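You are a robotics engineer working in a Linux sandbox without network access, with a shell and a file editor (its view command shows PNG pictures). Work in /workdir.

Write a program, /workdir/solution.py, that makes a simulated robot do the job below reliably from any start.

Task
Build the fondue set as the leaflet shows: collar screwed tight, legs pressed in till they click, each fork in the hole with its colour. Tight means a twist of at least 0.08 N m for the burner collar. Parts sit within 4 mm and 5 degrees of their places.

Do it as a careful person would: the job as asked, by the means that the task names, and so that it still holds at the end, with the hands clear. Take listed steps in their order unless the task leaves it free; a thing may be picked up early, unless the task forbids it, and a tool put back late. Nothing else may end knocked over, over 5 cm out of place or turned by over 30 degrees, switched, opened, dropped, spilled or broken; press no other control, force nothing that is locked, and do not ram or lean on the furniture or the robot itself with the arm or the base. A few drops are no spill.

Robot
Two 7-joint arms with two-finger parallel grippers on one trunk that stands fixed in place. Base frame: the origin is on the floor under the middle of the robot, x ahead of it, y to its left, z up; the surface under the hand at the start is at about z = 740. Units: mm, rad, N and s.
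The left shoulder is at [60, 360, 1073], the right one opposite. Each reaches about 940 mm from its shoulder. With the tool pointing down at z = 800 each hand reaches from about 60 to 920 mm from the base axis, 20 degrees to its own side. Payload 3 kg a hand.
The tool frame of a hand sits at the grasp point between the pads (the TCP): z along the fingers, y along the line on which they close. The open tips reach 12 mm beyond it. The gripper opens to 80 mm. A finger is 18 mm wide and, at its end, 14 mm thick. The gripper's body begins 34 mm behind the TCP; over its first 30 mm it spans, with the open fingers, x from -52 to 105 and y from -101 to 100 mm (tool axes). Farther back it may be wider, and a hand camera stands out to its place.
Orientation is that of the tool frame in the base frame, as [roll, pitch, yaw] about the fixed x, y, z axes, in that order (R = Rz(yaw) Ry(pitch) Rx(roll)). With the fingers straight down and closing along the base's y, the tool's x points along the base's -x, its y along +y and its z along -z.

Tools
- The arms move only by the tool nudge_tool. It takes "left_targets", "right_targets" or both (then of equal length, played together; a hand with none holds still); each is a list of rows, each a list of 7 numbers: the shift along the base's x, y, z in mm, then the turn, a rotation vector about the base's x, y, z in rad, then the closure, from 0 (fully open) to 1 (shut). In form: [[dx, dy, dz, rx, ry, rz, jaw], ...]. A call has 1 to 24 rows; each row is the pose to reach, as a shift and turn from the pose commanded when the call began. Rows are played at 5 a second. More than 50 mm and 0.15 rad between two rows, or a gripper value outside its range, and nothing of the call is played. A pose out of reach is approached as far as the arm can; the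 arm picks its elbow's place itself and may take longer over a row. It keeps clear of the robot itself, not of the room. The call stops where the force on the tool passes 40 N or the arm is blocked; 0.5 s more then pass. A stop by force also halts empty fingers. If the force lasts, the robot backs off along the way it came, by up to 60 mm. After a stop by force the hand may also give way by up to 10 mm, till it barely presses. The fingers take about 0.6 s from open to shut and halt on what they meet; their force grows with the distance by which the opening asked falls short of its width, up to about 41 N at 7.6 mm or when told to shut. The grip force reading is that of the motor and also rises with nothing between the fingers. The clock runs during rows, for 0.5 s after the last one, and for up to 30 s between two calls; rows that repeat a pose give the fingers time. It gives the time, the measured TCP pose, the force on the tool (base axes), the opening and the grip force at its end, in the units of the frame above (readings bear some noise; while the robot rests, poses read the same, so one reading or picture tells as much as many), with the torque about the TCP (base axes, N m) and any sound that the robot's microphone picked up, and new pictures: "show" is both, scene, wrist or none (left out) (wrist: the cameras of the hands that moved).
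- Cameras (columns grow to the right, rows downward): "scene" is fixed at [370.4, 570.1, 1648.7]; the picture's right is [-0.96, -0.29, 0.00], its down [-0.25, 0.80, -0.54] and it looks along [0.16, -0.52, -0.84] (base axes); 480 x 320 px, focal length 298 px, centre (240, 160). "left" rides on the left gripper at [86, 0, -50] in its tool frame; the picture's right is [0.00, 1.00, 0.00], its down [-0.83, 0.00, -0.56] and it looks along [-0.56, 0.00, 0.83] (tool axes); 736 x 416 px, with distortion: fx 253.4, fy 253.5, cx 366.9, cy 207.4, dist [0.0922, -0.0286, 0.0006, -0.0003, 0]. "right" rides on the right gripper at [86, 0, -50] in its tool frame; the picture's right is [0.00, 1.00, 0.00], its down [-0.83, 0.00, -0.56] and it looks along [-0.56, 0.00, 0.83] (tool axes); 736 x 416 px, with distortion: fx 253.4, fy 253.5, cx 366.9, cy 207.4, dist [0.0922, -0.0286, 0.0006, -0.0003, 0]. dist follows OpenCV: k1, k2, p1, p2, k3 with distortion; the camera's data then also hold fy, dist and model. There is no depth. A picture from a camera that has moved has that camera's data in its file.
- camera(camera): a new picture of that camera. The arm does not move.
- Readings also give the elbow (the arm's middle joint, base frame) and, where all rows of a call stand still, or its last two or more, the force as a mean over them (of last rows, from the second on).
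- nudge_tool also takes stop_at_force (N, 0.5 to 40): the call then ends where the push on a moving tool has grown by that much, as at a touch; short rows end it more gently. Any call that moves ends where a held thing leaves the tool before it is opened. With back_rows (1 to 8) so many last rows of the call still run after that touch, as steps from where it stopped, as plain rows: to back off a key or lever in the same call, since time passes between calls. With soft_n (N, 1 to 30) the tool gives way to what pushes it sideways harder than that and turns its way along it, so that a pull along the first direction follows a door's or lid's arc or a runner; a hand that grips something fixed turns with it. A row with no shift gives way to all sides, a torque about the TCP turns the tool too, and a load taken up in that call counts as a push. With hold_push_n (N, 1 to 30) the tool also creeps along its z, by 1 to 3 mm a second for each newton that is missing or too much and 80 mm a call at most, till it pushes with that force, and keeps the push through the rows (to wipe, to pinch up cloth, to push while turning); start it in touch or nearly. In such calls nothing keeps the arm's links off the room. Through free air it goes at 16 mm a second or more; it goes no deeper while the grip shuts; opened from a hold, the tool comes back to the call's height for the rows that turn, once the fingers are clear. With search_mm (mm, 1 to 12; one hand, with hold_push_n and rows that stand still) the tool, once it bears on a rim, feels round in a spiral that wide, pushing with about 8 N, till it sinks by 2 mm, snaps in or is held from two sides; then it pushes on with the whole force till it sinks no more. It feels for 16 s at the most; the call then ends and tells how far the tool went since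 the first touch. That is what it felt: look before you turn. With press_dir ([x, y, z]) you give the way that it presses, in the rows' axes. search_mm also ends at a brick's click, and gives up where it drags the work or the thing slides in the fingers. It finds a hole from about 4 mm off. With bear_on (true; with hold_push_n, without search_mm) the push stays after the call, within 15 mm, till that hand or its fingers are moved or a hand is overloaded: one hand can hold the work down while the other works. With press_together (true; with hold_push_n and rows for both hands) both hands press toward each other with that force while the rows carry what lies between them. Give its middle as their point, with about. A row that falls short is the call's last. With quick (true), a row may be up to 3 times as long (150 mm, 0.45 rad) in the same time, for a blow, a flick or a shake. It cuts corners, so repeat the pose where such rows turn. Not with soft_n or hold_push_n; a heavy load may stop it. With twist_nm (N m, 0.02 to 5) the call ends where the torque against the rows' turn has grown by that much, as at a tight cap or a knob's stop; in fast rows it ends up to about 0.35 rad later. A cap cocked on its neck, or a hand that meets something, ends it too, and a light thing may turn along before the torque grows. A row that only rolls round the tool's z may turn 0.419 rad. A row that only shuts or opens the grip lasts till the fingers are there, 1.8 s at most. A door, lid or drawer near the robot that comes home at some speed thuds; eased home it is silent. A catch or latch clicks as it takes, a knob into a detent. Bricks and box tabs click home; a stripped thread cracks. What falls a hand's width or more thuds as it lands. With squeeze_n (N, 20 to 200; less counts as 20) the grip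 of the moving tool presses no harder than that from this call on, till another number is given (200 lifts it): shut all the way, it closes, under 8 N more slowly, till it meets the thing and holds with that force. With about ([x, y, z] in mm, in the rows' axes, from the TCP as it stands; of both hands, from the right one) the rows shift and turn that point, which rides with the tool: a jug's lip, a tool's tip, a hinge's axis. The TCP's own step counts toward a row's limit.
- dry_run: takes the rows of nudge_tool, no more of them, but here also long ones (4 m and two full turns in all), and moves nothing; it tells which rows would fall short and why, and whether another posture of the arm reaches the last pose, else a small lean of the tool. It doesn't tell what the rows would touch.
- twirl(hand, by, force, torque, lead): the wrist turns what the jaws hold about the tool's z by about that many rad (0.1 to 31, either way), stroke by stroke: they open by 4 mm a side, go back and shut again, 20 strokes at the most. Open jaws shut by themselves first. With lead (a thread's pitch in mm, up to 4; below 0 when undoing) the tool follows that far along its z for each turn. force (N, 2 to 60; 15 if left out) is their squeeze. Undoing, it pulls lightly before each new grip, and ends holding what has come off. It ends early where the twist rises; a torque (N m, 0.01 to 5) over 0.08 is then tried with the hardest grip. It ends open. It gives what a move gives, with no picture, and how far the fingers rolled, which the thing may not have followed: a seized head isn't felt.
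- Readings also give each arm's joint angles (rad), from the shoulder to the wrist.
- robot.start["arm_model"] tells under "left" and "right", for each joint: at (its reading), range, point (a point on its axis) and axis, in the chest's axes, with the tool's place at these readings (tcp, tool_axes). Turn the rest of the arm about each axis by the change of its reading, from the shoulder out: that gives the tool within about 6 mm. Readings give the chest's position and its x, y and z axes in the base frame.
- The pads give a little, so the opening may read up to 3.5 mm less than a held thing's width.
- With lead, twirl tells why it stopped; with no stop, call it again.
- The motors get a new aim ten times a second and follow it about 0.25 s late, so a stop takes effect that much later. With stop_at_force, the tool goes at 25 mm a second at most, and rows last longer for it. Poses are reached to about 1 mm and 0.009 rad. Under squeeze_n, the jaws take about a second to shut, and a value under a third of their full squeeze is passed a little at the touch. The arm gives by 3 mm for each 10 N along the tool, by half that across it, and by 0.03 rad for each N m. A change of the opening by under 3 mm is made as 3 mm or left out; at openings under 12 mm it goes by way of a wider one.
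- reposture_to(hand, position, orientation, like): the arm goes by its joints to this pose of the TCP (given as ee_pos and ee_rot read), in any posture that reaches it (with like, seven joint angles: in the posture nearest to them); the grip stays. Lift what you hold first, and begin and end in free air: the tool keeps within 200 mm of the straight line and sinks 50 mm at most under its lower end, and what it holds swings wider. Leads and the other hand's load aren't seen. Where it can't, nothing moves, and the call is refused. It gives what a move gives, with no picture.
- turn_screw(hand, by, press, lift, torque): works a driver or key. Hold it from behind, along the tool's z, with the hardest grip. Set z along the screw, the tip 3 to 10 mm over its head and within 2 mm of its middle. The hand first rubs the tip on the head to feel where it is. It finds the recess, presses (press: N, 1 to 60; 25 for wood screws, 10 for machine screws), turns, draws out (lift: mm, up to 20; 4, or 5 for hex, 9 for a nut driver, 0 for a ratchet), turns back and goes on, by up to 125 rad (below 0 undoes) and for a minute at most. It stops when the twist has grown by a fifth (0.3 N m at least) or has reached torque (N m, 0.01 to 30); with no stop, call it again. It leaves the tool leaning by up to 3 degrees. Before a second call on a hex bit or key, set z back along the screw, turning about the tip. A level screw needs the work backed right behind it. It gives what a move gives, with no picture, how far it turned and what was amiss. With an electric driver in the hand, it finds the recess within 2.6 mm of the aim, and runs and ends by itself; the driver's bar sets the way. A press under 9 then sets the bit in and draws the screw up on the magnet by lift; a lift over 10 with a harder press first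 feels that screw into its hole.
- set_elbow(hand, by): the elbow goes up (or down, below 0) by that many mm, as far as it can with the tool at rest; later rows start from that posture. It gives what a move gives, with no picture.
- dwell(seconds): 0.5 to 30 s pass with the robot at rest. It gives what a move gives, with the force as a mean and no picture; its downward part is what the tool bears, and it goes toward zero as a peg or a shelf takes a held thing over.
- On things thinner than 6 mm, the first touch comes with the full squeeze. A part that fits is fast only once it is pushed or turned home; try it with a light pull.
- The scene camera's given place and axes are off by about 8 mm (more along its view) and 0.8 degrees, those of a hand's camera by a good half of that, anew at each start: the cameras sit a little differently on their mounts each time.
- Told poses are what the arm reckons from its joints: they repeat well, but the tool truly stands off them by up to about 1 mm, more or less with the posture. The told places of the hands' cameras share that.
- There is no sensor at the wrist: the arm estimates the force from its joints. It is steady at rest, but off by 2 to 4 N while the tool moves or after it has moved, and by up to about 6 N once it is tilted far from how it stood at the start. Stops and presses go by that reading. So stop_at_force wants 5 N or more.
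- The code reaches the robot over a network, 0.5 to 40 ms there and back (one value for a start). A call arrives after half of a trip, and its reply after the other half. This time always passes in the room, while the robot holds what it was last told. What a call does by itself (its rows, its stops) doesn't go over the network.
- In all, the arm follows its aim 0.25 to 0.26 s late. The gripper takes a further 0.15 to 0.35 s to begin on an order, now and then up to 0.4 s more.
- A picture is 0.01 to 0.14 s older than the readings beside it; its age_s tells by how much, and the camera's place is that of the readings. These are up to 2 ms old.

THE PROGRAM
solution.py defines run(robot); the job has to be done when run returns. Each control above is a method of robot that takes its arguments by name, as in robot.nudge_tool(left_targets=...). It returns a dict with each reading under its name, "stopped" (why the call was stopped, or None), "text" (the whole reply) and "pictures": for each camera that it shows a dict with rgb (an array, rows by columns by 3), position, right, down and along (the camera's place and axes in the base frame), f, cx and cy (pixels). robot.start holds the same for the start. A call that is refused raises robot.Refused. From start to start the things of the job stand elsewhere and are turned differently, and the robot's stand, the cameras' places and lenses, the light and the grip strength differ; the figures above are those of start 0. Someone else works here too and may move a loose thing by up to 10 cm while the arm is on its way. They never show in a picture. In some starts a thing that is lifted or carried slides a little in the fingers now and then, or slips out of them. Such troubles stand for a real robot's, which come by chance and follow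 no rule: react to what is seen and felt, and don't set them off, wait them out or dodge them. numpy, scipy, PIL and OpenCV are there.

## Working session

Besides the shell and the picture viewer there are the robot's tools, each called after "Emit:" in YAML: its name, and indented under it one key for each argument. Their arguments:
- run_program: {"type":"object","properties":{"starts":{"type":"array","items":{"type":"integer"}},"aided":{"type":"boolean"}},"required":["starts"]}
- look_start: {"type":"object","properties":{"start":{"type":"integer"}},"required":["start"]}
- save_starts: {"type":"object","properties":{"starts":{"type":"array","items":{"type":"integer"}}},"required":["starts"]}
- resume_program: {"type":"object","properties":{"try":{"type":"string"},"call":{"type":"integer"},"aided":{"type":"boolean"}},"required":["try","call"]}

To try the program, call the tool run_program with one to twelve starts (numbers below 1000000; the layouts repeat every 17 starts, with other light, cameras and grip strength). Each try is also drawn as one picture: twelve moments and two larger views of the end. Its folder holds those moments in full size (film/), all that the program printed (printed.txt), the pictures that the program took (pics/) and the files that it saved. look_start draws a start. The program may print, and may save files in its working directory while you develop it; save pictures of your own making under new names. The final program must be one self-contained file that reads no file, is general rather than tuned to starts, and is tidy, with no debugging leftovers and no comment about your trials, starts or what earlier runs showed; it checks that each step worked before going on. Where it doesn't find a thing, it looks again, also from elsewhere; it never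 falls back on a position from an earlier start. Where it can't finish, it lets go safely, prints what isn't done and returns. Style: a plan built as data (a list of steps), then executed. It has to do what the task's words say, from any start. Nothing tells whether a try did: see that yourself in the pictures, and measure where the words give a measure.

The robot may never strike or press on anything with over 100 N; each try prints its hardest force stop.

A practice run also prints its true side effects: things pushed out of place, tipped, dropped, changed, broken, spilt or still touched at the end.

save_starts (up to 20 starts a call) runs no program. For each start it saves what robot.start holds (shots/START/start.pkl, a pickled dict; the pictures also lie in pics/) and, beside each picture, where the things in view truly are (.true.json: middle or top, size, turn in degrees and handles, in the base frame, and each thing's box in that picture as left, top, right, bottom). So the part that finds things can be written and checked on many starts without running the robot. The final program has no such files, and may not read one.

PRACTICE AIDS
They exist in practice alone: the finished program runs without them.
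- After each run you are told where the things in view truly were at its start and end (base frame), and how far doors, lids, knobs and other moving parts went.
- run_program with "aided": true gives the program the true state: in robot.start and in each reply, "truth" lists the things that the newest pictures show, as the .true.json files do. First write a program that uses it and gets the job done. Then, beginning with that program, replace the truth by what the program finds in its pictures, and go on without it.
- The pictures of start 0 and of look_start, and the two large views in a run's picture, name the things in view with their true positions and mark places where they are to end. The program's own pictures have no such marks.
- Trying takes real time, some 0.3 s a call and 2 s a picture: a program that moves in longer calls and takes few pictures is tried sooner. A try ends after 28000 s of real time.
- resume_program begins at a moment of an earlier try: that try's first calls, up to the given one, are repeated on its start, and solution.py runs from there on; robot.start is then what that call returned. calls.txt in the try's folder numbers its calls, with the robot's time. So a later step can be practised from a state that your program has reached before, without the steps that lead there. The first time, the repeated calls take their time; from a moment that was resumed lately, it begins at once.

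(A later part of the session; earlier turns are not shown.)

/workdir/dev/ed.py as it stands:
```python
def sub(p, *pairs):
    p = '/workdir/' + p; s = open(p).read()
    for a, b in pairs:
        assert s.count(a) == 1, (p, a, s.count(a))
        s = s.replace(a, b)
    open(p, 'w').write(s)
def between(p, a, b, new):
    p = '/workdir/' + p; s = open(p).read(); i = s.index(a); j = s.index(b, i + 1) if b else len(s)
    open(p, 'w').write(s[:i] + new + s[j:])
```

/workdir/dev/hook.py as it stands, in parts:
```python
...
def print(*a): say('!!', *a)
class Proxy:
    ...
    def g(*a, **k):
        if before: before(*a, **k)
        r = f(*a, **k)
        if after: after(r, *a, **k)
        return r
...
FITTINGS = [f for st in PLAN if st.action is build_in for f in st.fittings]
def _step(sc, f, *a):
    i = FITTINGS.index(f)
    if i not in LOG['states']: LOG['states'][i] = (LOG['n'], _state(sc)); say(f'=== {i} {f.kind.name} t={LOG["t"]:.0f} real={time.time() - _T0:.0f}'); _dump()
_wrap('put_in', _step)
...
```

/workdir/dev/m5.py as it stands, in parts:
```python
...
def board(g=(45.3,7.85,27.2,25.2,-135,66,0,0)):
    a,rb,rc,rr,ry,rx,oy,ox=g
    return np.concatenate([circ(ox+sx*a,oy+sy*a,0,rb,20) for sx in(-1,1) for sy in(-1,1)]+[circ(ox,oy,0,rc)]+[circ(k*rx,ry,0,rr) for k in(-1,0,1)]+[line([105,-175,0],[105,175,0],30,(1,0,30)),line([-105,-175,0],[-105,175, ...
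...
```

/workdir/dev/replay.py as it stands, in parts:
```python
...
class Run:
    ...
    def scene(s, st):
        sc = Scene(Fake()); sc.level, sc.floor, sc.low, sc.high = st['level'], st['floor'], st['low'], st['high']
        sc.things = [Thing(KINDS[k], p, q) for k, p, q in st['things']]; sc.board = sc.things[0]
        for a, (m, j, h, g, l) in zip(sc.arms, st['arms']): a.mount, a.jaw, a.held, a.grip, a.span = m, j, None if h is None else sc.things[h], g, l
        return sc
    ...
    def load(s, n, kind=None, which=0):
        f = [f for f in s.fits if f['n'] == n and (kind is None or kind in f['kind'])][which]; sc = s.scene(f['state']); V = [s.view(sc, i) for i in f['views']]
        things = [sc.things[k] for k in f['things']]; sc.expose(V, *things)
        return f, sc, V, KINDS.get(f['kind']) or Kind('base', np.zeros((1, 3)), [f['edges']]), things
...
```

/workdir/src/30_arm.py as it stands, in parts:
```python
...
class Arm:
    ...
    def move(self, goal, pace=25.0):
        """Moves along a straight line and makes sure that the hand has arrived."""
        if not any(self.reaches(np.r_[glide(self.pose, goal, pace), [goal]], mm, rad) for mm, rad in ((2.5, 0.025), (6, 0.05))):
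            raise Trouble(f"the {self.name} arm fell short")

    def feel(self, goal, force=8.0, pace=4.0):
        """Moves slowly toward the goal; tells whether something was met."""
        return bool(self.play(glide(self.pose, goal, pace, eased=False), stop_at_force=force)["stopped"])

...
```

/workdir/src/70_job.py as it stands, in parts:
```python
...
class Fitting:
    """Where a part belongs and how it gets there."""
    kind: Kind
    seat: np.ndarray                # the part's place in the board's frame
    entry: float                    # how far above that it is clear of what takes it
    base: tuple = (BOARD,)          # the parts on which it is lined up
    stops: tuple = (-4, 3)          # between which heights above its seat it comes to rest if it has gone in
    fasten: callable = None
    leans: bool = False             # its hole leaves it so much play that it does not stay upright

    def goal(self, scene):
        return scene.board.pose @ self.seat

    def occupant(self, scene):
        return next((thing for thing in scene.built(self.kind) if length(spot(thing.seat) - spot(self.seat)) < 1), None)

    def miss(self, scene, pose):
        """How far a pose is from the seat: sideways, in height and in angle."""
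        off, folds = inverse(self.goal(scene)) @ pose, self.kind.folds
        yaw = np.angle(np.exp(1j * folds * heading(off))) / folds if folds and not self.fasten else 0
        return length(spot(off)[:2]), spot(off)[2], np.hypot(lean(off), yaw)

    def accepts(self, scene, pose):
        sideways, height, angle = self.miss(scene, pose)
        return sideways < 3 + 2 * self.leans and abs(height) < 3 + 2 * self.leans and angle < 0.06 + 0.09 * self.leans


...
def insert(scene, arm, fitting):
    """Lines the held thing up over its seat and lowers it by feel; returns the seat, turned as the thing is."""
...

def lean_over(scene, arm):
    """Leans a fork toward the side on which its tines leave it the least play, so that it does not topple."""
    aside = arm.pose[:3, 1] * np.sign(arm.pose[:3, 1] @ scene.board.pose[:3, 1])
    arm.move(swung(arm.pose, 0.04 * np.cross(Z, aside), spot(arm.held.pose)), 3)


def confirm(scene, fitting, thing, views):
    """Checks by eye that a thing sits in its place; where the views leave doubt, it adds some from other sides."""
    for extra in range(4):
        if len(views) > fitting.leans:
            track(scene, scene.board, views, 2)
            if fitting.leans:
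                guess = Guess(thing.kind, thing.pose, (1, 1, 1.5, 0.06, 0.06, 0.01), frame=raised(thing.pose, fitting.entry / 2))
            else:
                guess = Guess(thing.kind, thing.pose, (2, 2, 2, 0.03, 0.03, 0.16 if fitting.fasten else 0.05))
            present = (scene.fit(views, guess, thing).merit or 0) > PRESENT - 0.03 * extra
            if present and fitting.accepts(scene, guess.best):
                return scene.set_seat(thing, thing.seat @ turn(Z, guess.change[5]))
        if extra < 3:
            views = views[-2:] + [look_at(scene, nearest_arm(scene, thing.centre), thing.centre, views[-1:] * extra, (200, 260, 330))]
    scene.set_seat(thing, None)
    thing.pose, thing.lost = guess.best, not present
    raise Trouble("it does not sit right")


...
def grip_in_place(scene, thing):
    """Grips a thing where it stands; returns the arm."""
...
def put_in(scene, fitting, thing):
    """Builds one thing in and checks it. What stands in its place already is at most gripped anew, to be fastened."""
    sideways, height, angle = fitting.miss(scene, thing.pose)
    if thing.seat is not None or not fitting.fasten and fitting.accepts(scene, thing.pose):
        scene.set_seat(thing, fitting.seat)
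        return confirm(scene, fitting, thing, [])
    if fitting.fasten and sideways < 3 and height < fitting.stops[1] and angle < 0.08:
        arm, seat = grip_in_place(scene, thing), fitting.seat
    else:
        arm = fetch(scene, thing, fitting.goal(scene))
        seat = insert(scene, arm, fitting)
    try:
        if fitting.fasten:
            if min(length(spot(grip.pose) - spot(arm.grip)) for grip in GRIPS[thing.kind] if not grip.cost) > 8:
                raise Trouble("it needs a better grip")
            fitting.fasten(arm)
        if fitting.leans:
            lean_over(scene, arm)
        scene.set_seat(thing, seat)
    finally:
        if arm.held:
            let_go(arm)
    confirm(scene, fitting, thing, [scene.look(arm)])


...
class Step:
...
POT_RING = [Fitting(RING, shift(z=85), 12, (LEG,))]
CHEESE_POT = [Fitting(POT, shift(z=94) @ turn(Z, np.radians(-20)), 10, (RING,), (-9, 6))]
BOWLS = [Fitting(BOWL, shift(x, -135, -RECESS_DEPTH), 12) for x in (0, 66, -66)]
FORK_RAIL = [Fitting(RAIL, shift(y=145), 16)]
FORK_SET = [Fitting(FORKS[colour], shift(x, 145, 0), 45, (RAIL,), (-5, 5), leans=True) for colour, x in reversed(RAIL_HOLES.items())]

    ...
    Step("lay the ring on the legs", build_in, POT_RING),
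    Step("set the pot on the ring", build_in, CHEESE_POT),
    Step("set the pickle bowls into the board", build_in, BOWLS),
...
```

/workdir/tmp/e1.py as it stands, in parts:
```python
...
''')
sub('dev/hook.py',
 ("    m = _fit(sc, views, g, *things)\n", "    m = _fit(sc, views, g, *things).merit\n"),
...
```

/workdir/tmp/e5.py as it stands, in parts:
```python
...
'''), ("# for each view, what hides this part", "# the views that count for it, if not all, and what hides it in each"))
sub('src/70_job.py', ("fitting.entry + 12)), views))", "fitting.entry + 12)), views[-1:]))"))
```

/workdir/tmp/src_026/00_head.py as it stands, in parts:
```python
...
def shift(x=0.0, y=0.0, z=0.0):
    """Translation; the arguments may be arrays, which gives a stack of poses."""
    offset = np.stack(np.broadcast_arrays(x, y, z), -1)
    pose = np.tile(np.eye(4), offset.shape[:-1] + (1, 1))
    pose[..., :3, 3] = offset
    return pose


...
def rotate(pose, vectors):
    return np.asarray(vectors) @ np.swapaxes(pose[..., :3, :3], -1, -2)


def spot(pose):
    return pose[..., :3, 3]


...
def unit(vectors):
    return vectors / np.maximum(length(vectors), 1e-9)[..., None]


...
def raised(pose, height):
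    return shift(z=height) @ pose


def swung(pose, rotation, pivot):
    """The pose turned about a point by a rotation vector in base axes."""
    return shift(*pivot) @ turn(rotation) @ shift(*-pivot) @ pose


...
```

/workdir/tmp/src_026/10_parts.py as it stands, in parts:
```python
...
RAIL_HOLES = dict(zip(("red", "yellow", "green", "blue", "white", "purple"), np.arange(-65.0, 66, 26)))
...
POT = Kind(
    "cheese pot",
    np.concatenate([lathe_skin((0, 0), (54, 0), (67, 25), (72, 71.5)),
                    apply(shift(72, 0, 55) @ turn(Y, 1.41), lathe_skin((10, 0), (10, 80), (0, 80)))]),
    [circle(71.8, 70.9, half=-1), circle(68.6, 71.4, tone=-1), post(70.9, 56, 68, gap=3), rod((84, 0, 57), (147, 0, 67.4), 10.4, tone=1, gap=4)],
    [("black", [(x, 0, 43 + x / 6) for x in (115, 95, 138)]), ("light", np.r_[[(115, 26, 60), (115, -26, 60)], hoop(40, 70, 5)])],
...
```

Emit:
resume_program:
  try: "027_start43"
  call: 506
  aided: true

```text
start 43: the program ran to its end; ended at 1675 s after 485 calls; force stops 0; side effects: w fork purple is still touched; picture: runs/030_start43/film.png
truly, at the start (base frame, mm): fondue board middle [544.0, 10.0, 761.0], turned -90.0 degrees; burner bowl middle [407.0, -261.0, 753.0], turned -85.0 degrees; fuel cup middle [371.0, -86.0, 756.0], turned 135.0 degrees; snuffer middle [339.0, 105.0, 753.0], turned 112.0 degrees; pot ring middle [436.0, -418.0, 748.0], turned -10.0 degrees; cheese pot middle [613.0, -317.0, 778.0], turned -2.0 degrees; fork rail middle [665.0, 364.0, 762.0], turned 10.0 degrees; red dipping fork middle [472.0, 335.0, 760.0], turned -84.0 degrees; yellow dipping fork middle [460.0, 436.0, 760.0], turned -84.0 degrees; green dipping fork middle [480.0, 267.0, 760.0], turned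 -84.0 degrees; blue dipping fork middle [464.0, 402.0, 760.0], turned -84.0 degrees; white dipping fork middle [476.0, 301.0, 760.0], turned -84.0 degrees; purple dipping fork middle [468.0, 369.0, 760.0], turned -84.0 degrees; pickle bowl middle [740.0, -8.0, 761.0], turned 6.0 degrees; pickle bowl middle [740.0, -103.0, 761.0], turned 3.0 degrees; pickle bowl middle [759.0, 185.0, 761.0], turned 43.0 degrees
truly, at the end (base frame, mm): fondue board middle [544.0, 10.0, 761.0], turned -90.0 degrees; burner bowl middle [514.0, 10.0, 767.0], turned -90.0 degrees; snuffer middle [544.0, 10.0, 807.0], turned 128.0 degrees; pot ring middle [544.0, 10.0, 860.0], turned 0.0 degrees; cheese pot middle [581.0, -3.0, 898.0], turned 70.0 degrees; fork rail middle [544.0, 155.0, 788.0], turned -90.0 degrees; red dipping fork middle [472.0, 335.0, 760.0], turned -84.0 degrees; yellow dipping fork middle [460.0, 437.0, 760.0], turned -84.0 degrees; green dipping fork middle [480.0, 268.0, 760.0], turned -84.0 degrees; blue dipping fork middle [464.0, 403.0, 760.0], turned -84.0 degrees; white dipping fork middle [476.0, 301.0, 760.0], turned -84.0 degrees; purple dipping fork middle [609.0, 154.0, 877.0], turned 130.0 degrees; pickle bowl middle [611.0, -125.0, 775.0], turned 141.0 degrees; pickle bowl middle [544.0, -125.0, 775.0], turned -12.0 degrees; pickle bowl middle [479.0, -125.0, 775.0], turned 133.0 degrees; burner collar middle [543.0, 9.0, 787.0], turned 0.0 degrees
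```

```bash
cd /workdir; grep -E 'RES|regripped|!!|Error' runs/030_start43/log.txt | sed 's/array//g; s/np.float64//g; s/\[[^]]*\] [0-9.]* 0.02 held//' | cut -d' ' -f3- | sort -s -k1,1 | cut -c1-200
```

```text
C135_-16  [0.04 1.53] free (([-4.,  4.]), 2, 113.0)
C135_-16  [-1.21  1.53] free (([-5.,  4.]), 3, 113.0)
C135_-16  [-0.64 -0.26] free (([-5.,  4.]), 3, 112.0)
C135_-16  [ 1.11 -0.31] free (([-5.,  3.]), 2, 112.0)
C135_0  [-1.24 -0.33] free (([-5.,  4.]), 3, 128.0)
C135_0  [-1.01 -0.81] free (([-5.,  3.]), 2, 129.0)
C135_0  [ 0.85 -0.75] free (([-3.,  3.]), 1, 130.0)
C135_0  [-0.05  1.63] free (([-3.,  4.]), 2, 131.0)
C135_14  [ 0.17 -1.61] free (([-5.,  2.]), 2, 143.0)
C135_14  [0.86 0.13] free (([-4.,  4.]), 2, 142.0)
C135_14  [-0.58  0.98] free (([-4.,  4.]), 2, 143.0)
C135_14  [-0.67 -0.16] free (([-3.,  3.]), 2, 143.0)
C225_-16  [0.04 1.53] free (([-4., -4.]), 2, 113.0)
C225_-16  [-1.21  1.53] free (([-8., -4.]), 5, 112.0)
C225_-16  [-0.64 -0.26] free (([-4., -5.]), 2, 112.0)
C225_-16  [ 1.11 -0.31] free (([-3., -5.]), 2, 113.0)
C225_0  [-1.24 -0.33] free (([-5., -5.]), 3, 128.0)
C225_0  [-1.01 -0.81] free (([-4., -5.]), 2, 129.0)
C225_0  [ 0.85 -0.75] free (([-5., -6.]), 4, 130.0)
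C225_0  [-0.05  1.63] free (([-4., -4.]), 2, 131.0)
C225_14  [ 0.17 -1.61] free (([-5., -6.]), 4, 144.0)
C225_14  [0.86 0.13] free (([-4., -5.]), 3, 142.0)
C225_14  [-0.58  0.98] free (([-4., -5.]), 3, 143.0)
C225_14  [-0.67 -0.16] free (([-5., -6.]), 4, 144.0)
C45_-16  [0.04 1.53] free (([5., 4.]), 3, 113.0)
C45_-16  [-1.21  1.53] free (([5., 5.]), 3, 113.0)
C45_-16  [-0.64 -0.26] free (([7., 4.]), 5, 112.0)
C45_-16  [ 1.11 -0.31] free (([5., 4.]), 2, 112.0)
C45_0  [-1.24 -0.33] free (([4., 4.]), 2, 129.0)
C45_0  [-1.01 -0.81] free (([4., 4.]), 3, 129.0)
C45_0  [ 0.85 -0.75] free (([4., 4.]), 3, 131.0)
C45_0  [-0.05  1.63] free (([6., 5.]), 5, 131.0)
C45_14  [ 0.17 -1.61] free (([4., 3.]), 2, 143.0)
C45_14  [0.86 0.13] free (([5., 4.]), 3, 143.0)
C45_14  [-0.58  0.98] free (([4., 4.]), 3, 143.0)
C45_14  [-0.67 -0.16] free (([6., 4.]), 4, 142.0)
y_-16  [0.04 1.53] free (([0., 5.]), 2, 114.0)
y_-16  [-1.21  1.53] free (([-1.,  5.]), 2, 112.0)
y_-16  [-0.64 -0.26] free (([0., 4.]), 2, 113.0)
y_-16  [ 1.11 -0.31] free (([1., 5.]), 2, 113.0)
y_0  [-1.24 -0.33] free (([-1.,  4.]), 2, 129.0)
y_0  [-1.01 -0.81] free (([6., 5.]), 5, 130.0)
y_0  [ 0.85 -0.75] free (([0., 4.]), 1, 130.0)
y_0  [-0.05  1.63] free (([-1.,  4.]), 2, 130.0)
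y_14  [ 0.17 -1.61] free (([-1.,  3.]), 1, 143.0)
y_14  [0.86 0.13] free (([-2.,  5.]), 2, 143.0)
y_14  [-0.58  0.98] free (([-2.,  5.]), 3, 142.0)
y_14  [-0.67 -0.16] free (([-2.,  3.]), 1, 143.0)
```

```bash
cd /workdir; python3 - <<'EOF'
import pickle, glob, numpy as np
np.set_printoptions(precision=1, suppress=True)
for r,a,b in (('027_start40',347,364),('027_start40',397,414)):
    L = pickle.load(open(f'runs/{r}/log.pkl','rb'))
    last=None
    for n,t in L['truth']['cheese pot']:
        if a<=n<=b and (n,t)!=last:
            last=(n,t); rd=L['reads'].get(n,{})
            print(n,t['centre'],t['yaw'],t['tilt'], rd.get('right_ee_pos'), rd.get('right_ee_rot'), rd.get('right_opening'), rd.get('right_ft_force'), rd.get('right_moment'))
    print(L['truth']['fondue board'][-1])
    for f in L['fits']:
        if a<=f['n']<=b and f['kind']=='cheese pot': print(f['n'], f['best'][:3,3], (f['best']@[39.8,0,0,1])[:3], np.degrees(np.arctan2(f['best'][1,0],f['best'][0,0])).round(1)+90, np.degrees(f['best'][:2,2]))
EOF
```

```text
347 [705.0, -74.0, 951.0] 73.0 3 [725.2, -30.0, 980.1] [-3.141, 0.001, 2.061] 3.4 [-1.1, 2.0, -4.5] [-0.14, -0.31, -0.14]
348 [705.0, -74.0, 951.0] 73.0 3 None None None None None
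349 [703.0, -75.0, 913.0] 73.0 1 [724.5, -30.8, 940.4] [-3.091, -0.009, 2.061] 3.4 [0.0, 0.5, -4.1] [0.14, -0.12, 0.08]
350 [703.0, -75.0, 913.0] 73.0 1 None None None None None
351 [703.0, -75.0, 913.0] 73.0 1 None None None None None
352 [705.0, -76.0, 911.0] 74.0 0 [725.4, -30.6, 938.5] [-3.088, 0.007, 2.072] 3.4 [-0.7, -0.4, -3.9] [0.19, -0.23, 0.01]
353 [704.0, -76.0, 899.0] 74.0 1 [725.1, -30.9, 925.7] [-3.084, 0.005, 2.072] 3.4 [-0.9, -0.1, -1.3] [0.03, -0.07, -0.05]
354 [704.0, -76.0, 899.0] 74.0 0 [725.2, -30.8, 925.8] [-3.086, 0.005, 2.072] 3.4 [-1.1, 0.6, -1.5] [0.14, -0.09, -0.06]
355 [704.0, -76.0, 899.0] 74.0 0 [725.2, -30.8, 925.8] [-3.086, 0.005, 2.072] 3.4 [-2.3, -0.1, -1.0] [0.13, -0.18, -0.04]
356 [704.0, -76.0, 899.0] 74.0 0 [725.2, -30.8, 925.8] [-3.086, 0.005, 2.072] 3.4 [-1.7, 0.4, -2.0] [0.15, -0.2, -0.06]
357 [704.0, -76.0, 899.0] 74.0 0 [725.3, -30.9, 925.8] [-3.086, 0.005, 2.072] 3.4 [-1.4, -0.3, -2.0] [0.12, -0.16, -0.04]
358 [704.0, -76.0, 899.0] 74.0 0 [725.3, -30.9, 925.8] [-3.086, 0.005, 2.072] 3.4 [-1.4, 0.6, -2.1] [0.14, -0.18, -0.04]
359 [704.0, -76.0, 899.0] 74.0 0 [725.3, -30.8, 925.8] [-3.086, 0.007, 2.072] 3.4 [-1.6, 0.7, -3.0] [0.05, -0.2, -0.01]
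360 [704.0, -76.0, 899.0] 74.0 0 [725.3, -30.8, 925.8] [-3.086, 0.005, 2.072] 3.4 [-1.6, 0.9, -2.9] [0.07, -0.19, -0.02]
361 [704.0, -76.0, 898.0] 74.0 0 [724.2, -30.5, 926.1] [-3.086, 0.005, 2.072] 15.4 [-0.6, 0.5, -0.1] [-0.14, 0.01, 0.05]
362 [704.0, -76.0, 898.0] 74.0 0 [724.6, -31.0, 997.1] [-3.086, 0.005, 2.072] 15.4 [0.3, -0.3, -1.6] [-0.1, 0.11, 0.02]
363 [704.0, -76.0, 898.0] 74.0 0 None None None None None
364 [704.0, -76.0, 898.0] 74.0 0 [680.9, -51.2, 996.3] [3.103, 0.149, 2.508] 15.4 [1.9, 1.4, 0.0] [-0.14, 0.15, -0.06]
(965, {'name': 'fondue board', 'centre': [663.0, -64.0, 761.0], 'size': [350.0, 210.0, 42.0], 'yaw': -87.0, 'tilt': 0, 'foot_top_z': [740.0, 782.0]})
348 [666.4 -61.6 911.6] [704.4 -73.5 913.3] 72.7 [-3.  -1.2]
348 [666.8 -61.5 911.7] [704.8 -73.3 913.4] 72.8 [-3.  -1.2]
351 [662.2 -62.5 875.7] [700.1 -74.5 875.6] 72.4 [ 0.  -0.5]
351 [662.2 -62.5 875.7] [700.1 -74.5 875.6] 72.4 [ 0.  -0.5]
363 [665.7 -64.8 861.2] [703.9 -75.7 861. ] 74.1 [0.3 0.1]
397 [704.0, -78.0, 950.0] 73.0 3 [696.7, -125.6, 979.1] [-3.138, -0.004, -2.646] 3.4 [-0.4, 0.9, -4.1] [-0.52, -0.08, -0.27]
398 [704.0, -78.0, 950.0] 73.0 3 None None None None None
399 [704.0, -77.0, 914.0] 74.0 1 [698.1, -125.6, 941.5] [3.089, -0.019, -2.636] 3.4 [-0.6, 0.1, -2.9] [-0.37, -0.15, -0.14]
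400 [704.0, -77.0, 914.0] 74.0 1 None None None None None
401 [704.0, -77.0, 914.0] 74.0 1 None None None None None
402 [705.0, -76.0, 912.0] 73.0 1 [698.9, -125.2, 939.3] [3.089, -0.012, -2.646] 3.4 [-0.1, 0.5, -4.7] [-0.46, -0.14, -0.16]
403 [705.0, -77.0, 899.0] 73.0 1 [697.9, -125.6, 925.6] [3.088, -0.007, -2.651] 3.4 [-0.7, 0.4, -2.9] [-0.27, -0.09, -0.02]
404 [705.0, -77.0, 899.0] 73.0 1 [697.9, -125.8, 925.6] [3.088, -0.007, -2.651] 3.4 [-0.8, 0.0, -2.3] [-0.25, -0.1, -0.09]
405 [705.0, -77.0, 899.0] 73.0 1 [698.0, -125.5, 925.7] [3.089, -0.009, -2.651] 3.4 [-1.2, 0.1, -2.2] [-0.3, -0.08, -0.06]
406 [705.0, -77.0, 899.0] 73.0 1 [698.0, -125.6, 925.7] [3.087, -0.008, -2.651] 3.4 [-0.9, 0.6, -2.2] [-0.28, -0.08, -0.05]
407 [705.0, -77.0, 899.0] 73.0 1 [698.1, -125.7, 925.7] [3.087, -0.008, -2.65] 3.4 [-0.6, 0.8, -3.0] [-0.28, -0.04, 0.0]
408 [705.0, -77.0, 899.0] 73.0 1 [698.0, -125.6, 925.7] [3.087, -0.008, -2.651] 3.4 [-0.3, 0.7, -3.8] [-0.27, -0.08, -0.02]
409 [705.0, -77.0, 899.0] 73.0 1 [698.0, -125.6, 925.8] [3.089, -0.008, -2.651] 3.4 [-0.9, 0.4, -2.8] [-0.35, -0.12, -0.01]
410 [705.0, -77.0, 899.0] 73.0 1 [698.1, -125.6, 925.7] [3.089, -0.008, -2.651] 3.4 [-0.9, 1.4, -3.4] [-0.33, -0.14, 0.05]
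411 [704.0, -77.0, 898.0] 73.0 0 [698.3, -125.4, 925.4] [3.087, -0.009, -2.651] 15.4 [-1.2, 0.3, 0.5] [-0.07, -0.21, -0.05]
412 [704.0, -77.0, 898.0] 73.0 0 [698.0, -125.6, 997.7] [3.087, -0.009, -2.651] 15.4 [-1.0, 0.0, -0.9] [-0.18, -0.07, -0.04]
413 [704.0, -77.0, 898.0] 73.0 0 None None None None None
414 [704.0, -77.0, 898.0] 73.0 0 [659.8, -98.0, 997.2] [-3.072, 0.173, -2.948] 15.4 [1.2, -0.9, -0.3] [-0.07, 0.07, -0.1]
(965, {'name': 'fondue board', 'centre': [663.0, -64.0, 761.0], 'size': [350.0, 210.0, 42.0], 'yaw': -87.0, 'tilt': 0, 'foot_top_z': [740.0, 782.0]})
398 [665.  -66.9 910.2] [702.9 -78.7 912.5] 72.7 [-2.6  2.6]
398 [672.2 -59.8 918.7] [709.6 -72.9 922.8] 70.7 [-7.5 -3.6]
401 [661.7 -65.5 876.9] [699.9 -76.5 876.5] 73.9 [0.6 0.2]
401 [661.7 -65.5 876.9] [699.9 -76.5 876.5] 73.9 [0.6 0.2]
413 [666.  -65.1 861.1] [703.9 -77.2 861.1] 72.3 [ 0.1 -0.1]
```

```bash
cd /workdir; python3 - <<'EOF'
import sys; sys.path.insert(0,'dev')
from ed import *
between('src/70_job.py', 'def lean_over(', 'def confirm(', '''def lean_over(scene, arm):
    """Stands a fork's foot in a corner of its hole and leans it toward the same corner, where it can tilt the least."""
    aside = rotate(scene.board.pose, unit(Y - X))
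    cornered = shift(*5.5 * aside) @ arm.pose
    arm.move(raised(cornered, 2), 3)
    arm.feel(raised(cornered, -5), 6, 2)
    arm.move(swung(arm.pose, 0.02 * np.cross(Z, aside), spot(arm.held.pose)), 3)


''')
sub('src/70_job.py',
('''    leans: bool = False             # its hole leaves it so much play that it does not stay upright
''','''    leans: bool = False             # its hole leaves it so much play that it does not stay upright
    limits: tuple = (3, 0.06)       # how far it may be off, sideways and in angle
'''),
('''        return sideways < 3 + 2 * self.leans and abs(height) < 3 + 2 * self.leans and angle < 0.06 + 0.09 * self.leans
''','''        return sideways < self.limits[0] and abs(height) < 3 + 2 * self.leans and angle < self.limits[1]
'''),
('''is at most gripped anew, to be fastened."""''', '''is at most gripped anew, to be fastened or slid."""'''),
('''        arm, seat = grip_in_place(scene, thing), fitting.seat
    else:
''','''        arm, seat = grip_in_place(scene, thing), fitting.seat
    elif thing.kind is POT and sideways < 6 and abs(height) < 3 and angle < 0.1:
        arm, seat = grip_in_place(scene, thing), fitting.seat
        arm.feel(raised(fitting.goal(scene), fitting.miss(scene, thing.pose)[1]) @ arm.grip, 8, 1)
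    else:
'''),
('''Fitting(POT, shift(z=94) @''', '''Fitting(POT, shift(z=94.7) @'''),
('''(-5, 5), leans=True) for colour, x in reversed(RAIL_HOLES.items())]''', '''(-5, 5), leans=True, limits=(5, 0.15))
            for colour, x in reversed(RAIL_HOLES.items())]'''),
('''    Step("set the pot on the ring", build_in, CHEESE_POT),''', '''    Step("set the pot on the middle of the ring", build_in, [replace(CHEESE_POT[0], limits=(1.8, 0.04))]),'''))
sub('dev/hook.py', ("    i = FITTINGS.index(f)\n", "    i = next(i for i, g in enumerate(FITTINGS) if g.kind is f.kind and np.allclose(g.seat, f.seat))\n"))
EOF
cat > dev/ends.py <<'EOF'
import pickle, glob, sys, numpy as np
for r in sorted(sum((glob.glob(f'/workdir/runs/{a}*') for a in sys.argv[1:]), [])):
    L = pickle.load(open(r+'/log.pkl','rb')); T=L['truth']; out=[r.split('/')[-1]]
    if 'cheese pot' in T and 'fondue board' in T:
        p=T['cheese pot'][-1][1]; b=T['fondue board'][-1][1]; a=np.radians(p['yaw']-90)
        out+=['pot', (np.array(p['centre'][:2])-b['centre'][:2]-39.8*np.array([np.cos(a),np.sin(a)])).round(1), p['yaw']-b['yaw']-160]
        out+=['forks', [v[-1][1]['tilt'] for k,v in T.items() if 'dipping' in k]]
    txt=open(r+'/log.txt').read()
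    out+=['clicks', sum('snap' in l or 'click' in l for l in txt.split('\n') if '|' in l), 'twist', txt.count('twist at the wrist rose'), txt.strip().split('\n')[-1]]
    print(*out)
    for l in txt.split('\n'):
        if any(k in l for k in ('!!','found again','rescue','Error','DROP','RESULT F')) and 'is built' not in l: print('     ', l[:170])
EOF
python3 dev/ends.py 027; dev/build.sh dev/hook.py
```

```text
027_start38 pot [ 2.6 -0.4] 0.0 forks [5, 5, 5, 3, 3, 5] clicks 4 twist 2 [843] END t=1582 real=2328
027_start39 pot [2.4 1.6] -1.0 forks [4, 5, 5, 3, 5, 5] clicks 4 twist 2 [821] END t=1570 real=2276
027_start40 pot [0.7 1. ] 1.0 forks [2, 5, 2, 3, 6, 5] clicks 4 twist 2 [965] END t=1808 real=2736
      [377] !! mishap: it does not sit right
      [427] !! mishap: it does not sit right
      [481] !! mishap: the right arm fell short
027_start41 pot [-0.4 -1.4] 2.0 forks [3, 2, 3, 5, 5, 5] clicks 4 twist 2 [804] END t=1527 real=2248
027_start42 pot [1.8 0.3] -1.0 forks [5, 2, 3, 5, 6, 5] clicks 4 twist 2 [950] END t=1818 real=2605
027_start43 pot [-0.4  0.6] 0.0 forks [2, 7, 2, 3, 6, 6] clicks 4 twist 2 [863] END t=1619 real=2430
2212 solution.py
```

Emit:
run_program:
  starts: [44,45,46,47,48,49]
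  aided: true

```text
start 44: the program ran to its end; ended at 1778 s after 898 calls; force stops 0; side effects: none; picture: runs/031_start44/film.png
truly, at the start (base frame, mm): fondue board middle [557.0, 45.0, 761.0], turned -88.0 degrees; burner bowl middle [476.0, -220.0, 753.0], turned -101.0 degrees; fuel cup middle [399.0, -139.0, 756.0], turned 89.0 degrees; snuffer middle [373.0, 39.0, 753.0], turned -90.0 degrees; pot ring middle [426.0, -382.0, 748.0], turned -7.0 degrees; cheese pot middle [652.0, -411.0, 778.0], turned 87.0 degrees; fork rail middle [775.0, 393.0, 762.0], turned -168.0 degrees; red dipping fork middle [551.0, 378.0, 760.0], turned -95.0 degrees; yellow dipping fork middle [558.0, 480.0, 760.0], turned -95.0 degrees; green dipping fork middle [546.0, 310.0, 760.0], turned -95.0 degrees; blue dipping fork middle [556.0, 446.0, 760.0], turned -95.0 degrees; white dipping fork middle [548.0, 344.0, 760.0], turned -95.0 degrees; purple dipping fork middle [553.0, 412.0, 760.0], turned -95.0 degrees; pickle bowl middle [741.0, 179.0, 761.0], turned 165.0 degrees; pickle bowl middle [594.0, -241.0, 761.0], turned 85.0 degrees; pickle bowl middle [749.0, -90.0, 761.0], turned -106.0 degrees
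truly, at the end (base frame, mm): fondue board middle [557.0, 45.0, 761.0], turned -88.0 degrees; burner bowl middle [529.0, 44.0, 767.0], turned -90.0 degrees; snuffer middle [559.0, 43.0, 807.0], turned -42.0 degrees; pot ring middle [558.0, 46.0, 860.0], turned 92.0 degrees; cheese pot middle [595.0, 34.0, 898.0], turned 72.0 degrees; fork rail middle [550.0, 190.0, 788.0], turned -88.0 degrees; red dipping fork middle [481.0, 191.0, 873.0], turned 113.0 degrees; yellow dipping fork middle [507.0, 193.0, 873.0], turned 113.0 degrees; green dipping fork middle [533.0, 194.0, 873.0], turned 113.0 degrees; blue dipping fork middle [558.0, 196.0, 873.0], turned 127.0 degrees; white dipping fork middle [584.0, 197.0, 873.0], turned 130.0 degrees; purple dipping fork middle [610.0, 199.0, 873.0], turned 70.0 degrees; pickle bowl middle [498.0, -92.0, 775.0], turned -109.0 degrees; pickle bowl middle [563.0, -90.0, 775.0], turned 132.0 degrees; pickle bowl middle [629.0, -87.0, 775.0], turned -73.0 degrees; burner collar middle [558.0, 44.0, 787.0], turned -179.0 degrees

start 45: the program ran to its end; ended at 1327 s after 688 calls; force stops 0; side effects: none; picture: runs/031_start45/film.png
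truly, at the start (base frame, mm): fondue board middle [660.0, -94.0, 761.0], turned -90.0 degrees; burner bowl middle [511.0, -352.0, 753.0], turned 50.0 degrees; fuel cup middle [501.0, -247.0, 756.0], turned 131.0 degrees; snuffer middle [482.0, -69.0, 753.0], turned 40.0 degrees; pot ring middle [510.0, -512.0, 748.0], turned -96.0 degrees; cheese pot middle [728.0, -382.0, 778.0], turned 91.0 degrees; fork rail middle [824.0, 198.0, 762.0], turned 95.0 degrees; red dipping fork middle [578.0, 252.0, 760.0], turned -83.0 degrees; yellow dipping fork middle [565.0, 354.0, 760.0], turned -83.0 degrees; green dipping fork middle [587.0, 185.0, 760.0], turned -83.0 degrees; blue dipping fork middle [569.0, 320.0, 760.0], turned -83.0 degrees; white dipping fork middle [582.0, 219.0, 760.0], turned -83.0 degrees; purple dipping fork middle [574.0, 286.0, 760.0], turned -83.0 degrees; pickle bowl middle [825.0, 52.0, 761.0], turned -114.0 degrees; pickle bowl middle [842.0, -82.0, 761.0], turned -133.0 degrees; pickle bowl middle [822.0, -185.0, 761.0], turned -69.0 degrees
truly, at the end (base frame, mm): fondue board middle [660.0, -94.0, 761.0], turned -90.0 degrees; burner bowl middle [630.0, -94.0, 767.0], turned -91.0 degrees; snuffer middle [659.0, -93.0, 807.0], turned 55.0 degrees; pot ring middle [659.0, -94.0, 860.0], turned -90.0 degrees; cheese pot middle [691.0, -112.0, 898.0], turned 59.0 degrees; fork rail middle [785.0, 245.0, 762.0], turned -180.0 degrees; red dipping fork middle [578.0, 252.0, 760.0], turned -83.0 degrees; yellow dipping fork middle [565.0, 354.0, 760.0], turned -83.0 degrees; green dipping fork middle [587.0, 185.0, 760.0], turned -83.0 degrees; blue dipping fork middle [569.0, 320.0, 760.0], turned -83.0 degrees; white dipping fork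 middle [582.0, 219.0, 760.0], turned -83.0 degrees; purple dipping fork middle [574.0, 286.0, 760.0], turned -83.0 degrees; pickle bowl middle [825.0, 52.0, 761.0], turned -114.0 degrees; pickle bowl middle [541.0, -350.0, 761.0], turned -164.0 degrees; pickle bowl middle [822.0, -185.0, 761.0], turned -69.0 degrees; burner collar middle [659.0, -94.0, 787.0], turned -61.0 degrees

start 46: the program ran to its end; ended at 1395 s after 742 calls; force stops 0; side effects: none; picture: runs/031_start46/film.png
truly, at the start (base frame, mm): fondue board middle [622.0, -16.0, 761.0], turned -91.0 degrees; fuel cup middle [420.0, -175.0, 756.0], turned 62.0 degrees; snuffer middle [419.0, -2.0, 753.0], turned 81.0 degrees; pot ring middle [507.0, -483.0, 748.0], turned -90.0 degrees; cheese pot middle [724.0, -485.0, 778.0], turned -145.0 degrees; fork rail middle [826.0, 330.0, 762.0], turned -90.0 degrees; red dipping fork middle [530.0, 322.0, 760.0], turned -107.0 degrees; yellow dipping fork middle [560.0, 419.0, 760.0], turned -107.0 degrees; green dipping fork middle [510.0, 257.0, 760.0], turned -107.0 degrees; blue dipping fork middle [550.0, 387.0, 760.0], turned -107.0 degrees; white dipping fork middle [520.0, 289.0, 760.0], turned -107.0 degrees; purple dipping fork middle [540.0, 354.0, 760.0], turned -107.0 degrees; pickle bowl middle [811.0, 2.0, 761.0], turned 12.0 degrees; pickle bowl middle [723.0, 231.0, 761.0], turned 126.0 degrees; pickle bowl middle [785.0, -246.0, 761.0], turned 92.0 degrees; burner collar middle [439.0, -99.0, 752.0], turned 178.0 degrees
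truly, at the end (base frame, mm): fondue board middle [622.0, -16.0, 761.0], turned -91.0 degrees; burner bowl middle [594.0, -16.0, 767.0], turned -92.0 degrees; snuffer middle [623.0, -18.0, 807.0], turned 125.0 degrees; pot ring middle [623.0, -17.0, 860.0], turned -1.0 degrees; cheese pot middle [659.0, -38.0, 898.0], turned 61.0 degrees; fork rail middle [826.0, 330.0, 762.0], turned -90.0 degrees; pickle bowl middle [804.0, -141.0, 761.0], turned 12.0 degrees; pickle bowl middle [723.0, 231.0, 761.0], turned 126.0 degrees; pickle bowl middle [785.0, -246.0, 761.0], turned 92.0 degrees; burner collar middle [623.0, -17.0, 787.0], turned -3.0 degrees; stand leg middle [576.0, -60.0, 809.0], turned -123.0 degrees; stand leg middle [578.0, 31.0, 809.0], turned -108.0 degrees; stand leg middle [666.0, -62.0, 809.0], turned -88.0 degrees; stand leg middle [668.0, 28.0, 809.0], turned -89.0 degrees

start 47: the program ran to its end; ended at 1754 s after 897 calls; force stops 0; side effects: none; picture: runs/031_start47/film.png
truly, at the start (base frame, mm): fondue board middle [671.0, -86.0, 761.0], turned -87.0 degrees; burner bowl middle [554.0, -329.0, 753.0], turned 86.0 degrees; fuel cup middle [496.0, -458.0, 756.0], turned -108.0 degrees; snuffer middle [458.0, -283.0, 753.0], turned 27.0 degrees; pot ring middle [658.0, -540.0, 748.0], turned -166.0 degrees; cheese pot middle [890.0, -494.0, 778.0], turned 9.0 degrees; fork rail middle [875.0, 285.0, 762.0], turned 131.0 degrees; red dipping fork middle [538.0, 267.0, 760.0], turned -85.0 degrees; yellow dipping fork middle [528.0, 369.0, 760.0], turned -85.0 degrees; green dipping fork middle [545.0, 200.0, 760.0], turned -85.0 degrees; blue dipping fork middle [532.0, 335.0, 760.0], turned -85.0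 degrees; white dipping fork middle [541.0, 233.0, 760.0], turned -85.0 degrees; purple dipping fork middle [535.0, 301.0, 760.0], turned -85.0 degrees; pickle bowl middle [880.0, 56.0, 761.0], turned 176.0 degrees; pickle bowl middle [852.0, -49.0, 761.0], turned -17.0 degrees; pickle bowl middle [856.0, -164.0, 761.0], turned 43.0 degrees
truly, at the end (base frame, mm): fondue board middle [671.0, -86.0, 761.0], turned -87.0 degrees; burner bowl middle [641.0, -88.0, 767.0], turned -87.0 degrees; snuffer middle [670.0, -86.0, 807.0], turned 30.0 degrees; pot ring middle [671.0, -86.0, 860.0], turned -88.0 degrees; cheese pot middle [708.0, -98.0, 898.0], turned 72.0 degrees; fork rail middle [663.0, 59.0, 788.0], turned -87.0 degrees; red dipping fork middle [593.0, 61.0, 873.0], turned 111.0 degrees; yellow dipping fork middle [619.0, 62.0, 873.0], turned 112.0 degrees; green dipping fork middle [645.0, 63.0, 873.0], turned 110.0 degrees; blue dipping fork middle [671.0, 65.0, 873.0], turned 129.0 degrees; white dipping fork middle [697.0, 67.0, 873.0], turned 131.0 degrees; purple dipping fork middle [722.0, 68.0, 873.0], turned 131.0 degrees; pickle bowl middle [612.0, -224.0, 775.0], turned 179.0 degrees; pickle bowl middle [678.0, -220.0, 775.0], turned -44.0 degrees; pickle bowl middle [743.0, -217.0, 775.0], turned 30.0 degrees; burner collar middle [670.0, -87.0, 787.0], turned 122.0 degrees

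start 48: the program ran to its end; ended at 1433 s after 742 calls; force stops 0; side effects: none; picture: runs/031_start48/film.png
truly, at the start (base frame, mm): fondue board middle [632.0, -62.0, 761.0], turned -92.0 degrees; burner bowl middle [439.0, -342.0, 753.0], turned 34.0 degrees; fuel cup middle [447.0, -226.0, 756.0], turned 147.0 degrees; snuffer middle [450.0, -45.0, 753.0], turned 64.0 degrees; pot ring middle [471.0, -517.0, 748.0], turned 164.0 degrees; cheese pot middle [667.0, -441.0, 778.0], turned -172.0 degrees; fork rail middle [533.0, 486.0, 762.0], turned 103.0 degrees; red dipping fork middle [553.0, 287.0, 760.0], turned -107.0 degrees; yellow dipping fork middle [581.0, 385.0, 760.0], turned -107.0 degrees; green dipping fork middle [534.0, 221.0, 760.0], turned -107.0 degrees; blue dipping fork middle [572.0, 352.0, 760.0], turned -107.0 degrees; white dipping fork middle [543.0, 254.0, 760.0], turned -107.0 degrees; purple dipping fork middle [562.0, 319.0, 760.0], turned -107.0 degrees; pickle bowl middle [797.0, 81.0, 761.0], turned 16.0 degrees; pickle bowl middle [780.0, 230.0, 761.0], turned 127.0 degrees; pickle bowl middle [810.0, -58.0, 761.0], turned -155.0 degrees
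truly, at the end (base frame, mm): fondue board middle [632.0, -62.0, 761.0], turned -92.0 degrees; burner bowl middle [602.0, -60.0, 767.0], turned -94.0 degrees; snuffer middle [631.0, -61.0, 807.0], turned 47.0 degrees; pot ring middle [633.0, -63.0, 860.0], turned -93.0 degrees; cheese pot middle [664.0, -91.0, 898.0], turned 47.0 degrees; fork rail middle [533.0, 486.0, 762.0], turned 103.0 degrees; red dipping fork middle [553.0, 287.0, 760.0], turned -107.0 degrees; yellow dipping fork middle [581.0, 385.0, 760.0], turned -107.0 degrees; green dipping fork middle [534.0, 221.0, 760.0], turned -107.0 degrees; blue dipping fork middle [572.0, 352.0, 760.0], turned -107.0 degrees; white dipping fork middle [543.0, 254.0, 760.0], turned -107.0 degrees; purple dipping fork middle [562.0, 319.0, 760.0], turned -107.0 degrees; pickle bowl middle [735.0, -313.0, 761.0], turned -74.0 degrees; pickle bowl middle [780.0, 230.0, 761.0], turned 127.0 degrees; pickle bowl middle [560.0, -315.0, 761.0], turned 175.0 degrees; burner collar middle [631.0, -62.0, 787.0], turned 84.0 degrees

start 49: the program ran to its end; ended at 1309 s after 687 calls; force stops 0; side effects: none; picture: runs/031_start49/film.png
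truly, at the start (base frame, mm): fondue board middle [661.0, -134.0, 761.0], turned -89.0 degrees; burner bowl middle [606.0, -390.0, 753.0], turned -65.0 degrees; fuel cup middle [455.0, -383.0, 756.0], turned -31.0 degrees; snuffer middle [502.0, -138.0, 753.0], turned -112.0 degrees; pot ring middle [625.0, -583.0, 748.0], turned 89.0 degrees; cheese pot middle [852.0, -504.0, 778.0], turned -73.0 degrees; fork rail middle [816.0, 255.0, 762.0], turned 115.0 degrees; red dipping fork middle [546.0, 225.0, 760.0], turned -89.0 degrees; yellow dipping fork middle [543.0, 327.0, 760.0], turned -89.0 degrees; green dipping fork middle [548.0, 157.0, 760.0], turned -89.0 degrees; blue dipping fork middle [544.0, 293.0, 760.0], turned -89.0 degrees; white dipping fork middle [547.0, 191.0, 760.0], turned -89.0 degrees; purple dipping fork middle [545.0, 259.0, 760.0], turned -89.0 degrees; pickle bowl middle [844.0, 62.0, 761.0], turned -157.0 degrees; pickle bowl middle [826.0, -109.0, 761.0], turned -88.0 degrees; pickle bowl middle [850.0, -190.0, 761.0], turned 75.0 degrees
truly, at the end (base frame, mm): fondue board middle [661.0, -134.0, 761.0], turned -89.0 degrees; burner bowl middle [631.0, -135.0, 767.0], turned -90.0 degrees; snuffer middle [661.0, -134.0, 807.0], turned -125.0 degrees; pot ring middle [659.0, -134.0, 860.0], turned 91.0 degrees; cheese pot middle [690.0, -154.0, 898.0], turned 56.0 degrees; fork rail middle [750.0, 210.0, 762.0], turned -180.0 degrees; red dipping fork middle [546.0, 225.0, 760.0], turned -89.0 degrees; yellow dipping fork middle [543.0, 327.0, 760.0], turned -89.0 degrees; green dipping fork middle [548.0, 157.0, 760.0], turned -89.0 degrees; blue dipping fork middle [544.0, 293.0, 760.0], turned -89.0 degrees; white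 dipping fork middle [547.0, 191.0, 760.0], turned -89.0 degrees; purple dipping fork middle [545.0, 259.0, 760.0], turned -89.0 degrees; pickle bowl middle [506.0, -141.0, 761.0], turned -172.0 degrees; pickle bowl middle [787.0, -385.0, 761.0], turned -118.0 degrees; pickle bowl middle [681.0, -384.0, 761.0], turned 45.0 degrees; burner collar middle [660.0, -135.0, 787.0], turned 90.0 degrees
```

```bash
cd /workdir; python3 dev/ends.py 031
```

```text
031_start44 pot [0.1 1.3] 0.0 forks [3, 3, 3, 4, 4, 5] clicks 4 twist 2 [898] END t=1778 real=2623
      [103] !! mishap: it is not where it was
      [116]   found again fuel cup [ 352.5 -164.2  756.4] lean 0 board [-214. -200.   -9.] (0.7, [353.0, -164.0, 756.0], 0)
      [195] !! mishap: it slipped out of the fingers
      [213]   found again stand leg [376.1  97.7 799.5] lean 1 board [-179.   60.   34.] None
      [395] !! mishap: the left arm finds no way
031_start45 pot [-3.1  2.5] -11.0 forks [90, 90, 90, 90, 90, 90] clicks 4 twist 2 [688] END t=1327 real=1778
      [369] !! mishap: it is not where it was
      [382]   found again cheese pot [ 787.2 -378.9  778.8] lean 0 board [ 129. -285.   13.] (0.8, [787.0, -379.0, 778.0], 0)
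      [394] !! mishap: it slipped out of the fingers
      [406]   found again cheese pot [ 756.1 -325.3  778.8] lean 0 board [  98. -231.   13.] (1.0, [756.0, -326.0, 778.0], 0)
      [457] !! mishap: it does not sit right
      [493] !! mishap: it does not sit right
      [532] !! mishap: it does not sit right
      [565] !! mishap: it does not sit right
      [602] !! mishap: it does not sit right
      [629] !! mishap: it does not sit right
      [655] !! mishap: it does not sit right
      [682] !! mishap: it does not sit right
      [682] !! Stopped, because it does not sit right. Not done: set the pot on the middle of the ring; set the pickle bowls into the board; set the fork rail on its pins; stan
031_start46 pot [ 2.2 -2.7] -8.0 forks [90, 90, 90, 90, 90, 90] clicks 4 twist 2 [742] END t=1395 real=1750
      [391] !! mishap: it does not sit right
      [437] !! mishap: it does not sit right
      [461] !! mishap: it does not sit right
      [506] !! mishap: it does not sit right
      [547] !! mishap: it does not sit right
      [599] !! mishap: it does not sit right
      [634] !! mishap: it does not sit right
      [678] !! mishap: it does not sit right
      [703] !! mishap: it does not sit right
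      [737] !! mishap: it does not sit right
      [737] !! Stopped, because it does not sit right. Not done: set the pot on the middle of the ring; set the pickle bowls into the board; set the fork rail on its pins; stan
031_start47 pot [-0.9  0.3] -1.0 forks [3, 3, 3, 4, 4, 4] clicks 4 twist 2 [897] END t=1754 real=2615
031_start48 pot [ 2.9 -1.9] -21.0 forks [90, 90, 90, 90, 90, 90] clicks 4 twist 2 [742] END t=1433 real=1854
      [444] !! mishap: it does not sit right
      [485] !! mishap: it does not sit right
      [512] !! mishap: it does not sit right
      [545] !! mishap: it does not sit right
      [572] !! mishap: it does not sit right
      [602] !! mishap: it does not sit right
      [634] !! mishap: it does not sit right
      [675] !! mishap: it does not sit right
      [714] !! mishap: it does not sit right
      [739] !! mishap: it does not sit right
      [739] !! Stopped, because it does not sit right. Not done: set the pot on the middle of the ring; set the pickle bowls into the board; set the fork rail on its pins; stan
031_start49 pot [-4.   2.3] -15.0 forks [90, 90, 90, 90, 90, 90] clicks 4 twist 2 [687] END t=1309 real=1734
      [440] !! mishap: it does not sit right
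      [464] !! mishap: it does not sit right
      [492] !! mishap: it does not sit right
      [521] !! mishap: it does not sit right
      [549] !! mishap: it does not sit right
      [574] !! mishap: it does not sit right
      [605] !! mishap: it does not sit right
      [629] !! mishap: it does not sit right
      [657] !! mishap: it does not sit right
      [684] !! mishap: it does not sit right
      [684] !! Stopped, because it does not sit right. Not done: set the pot on the middle of the ring; set the pickle bowls into the board; set the fork rail on its pins; stan
```

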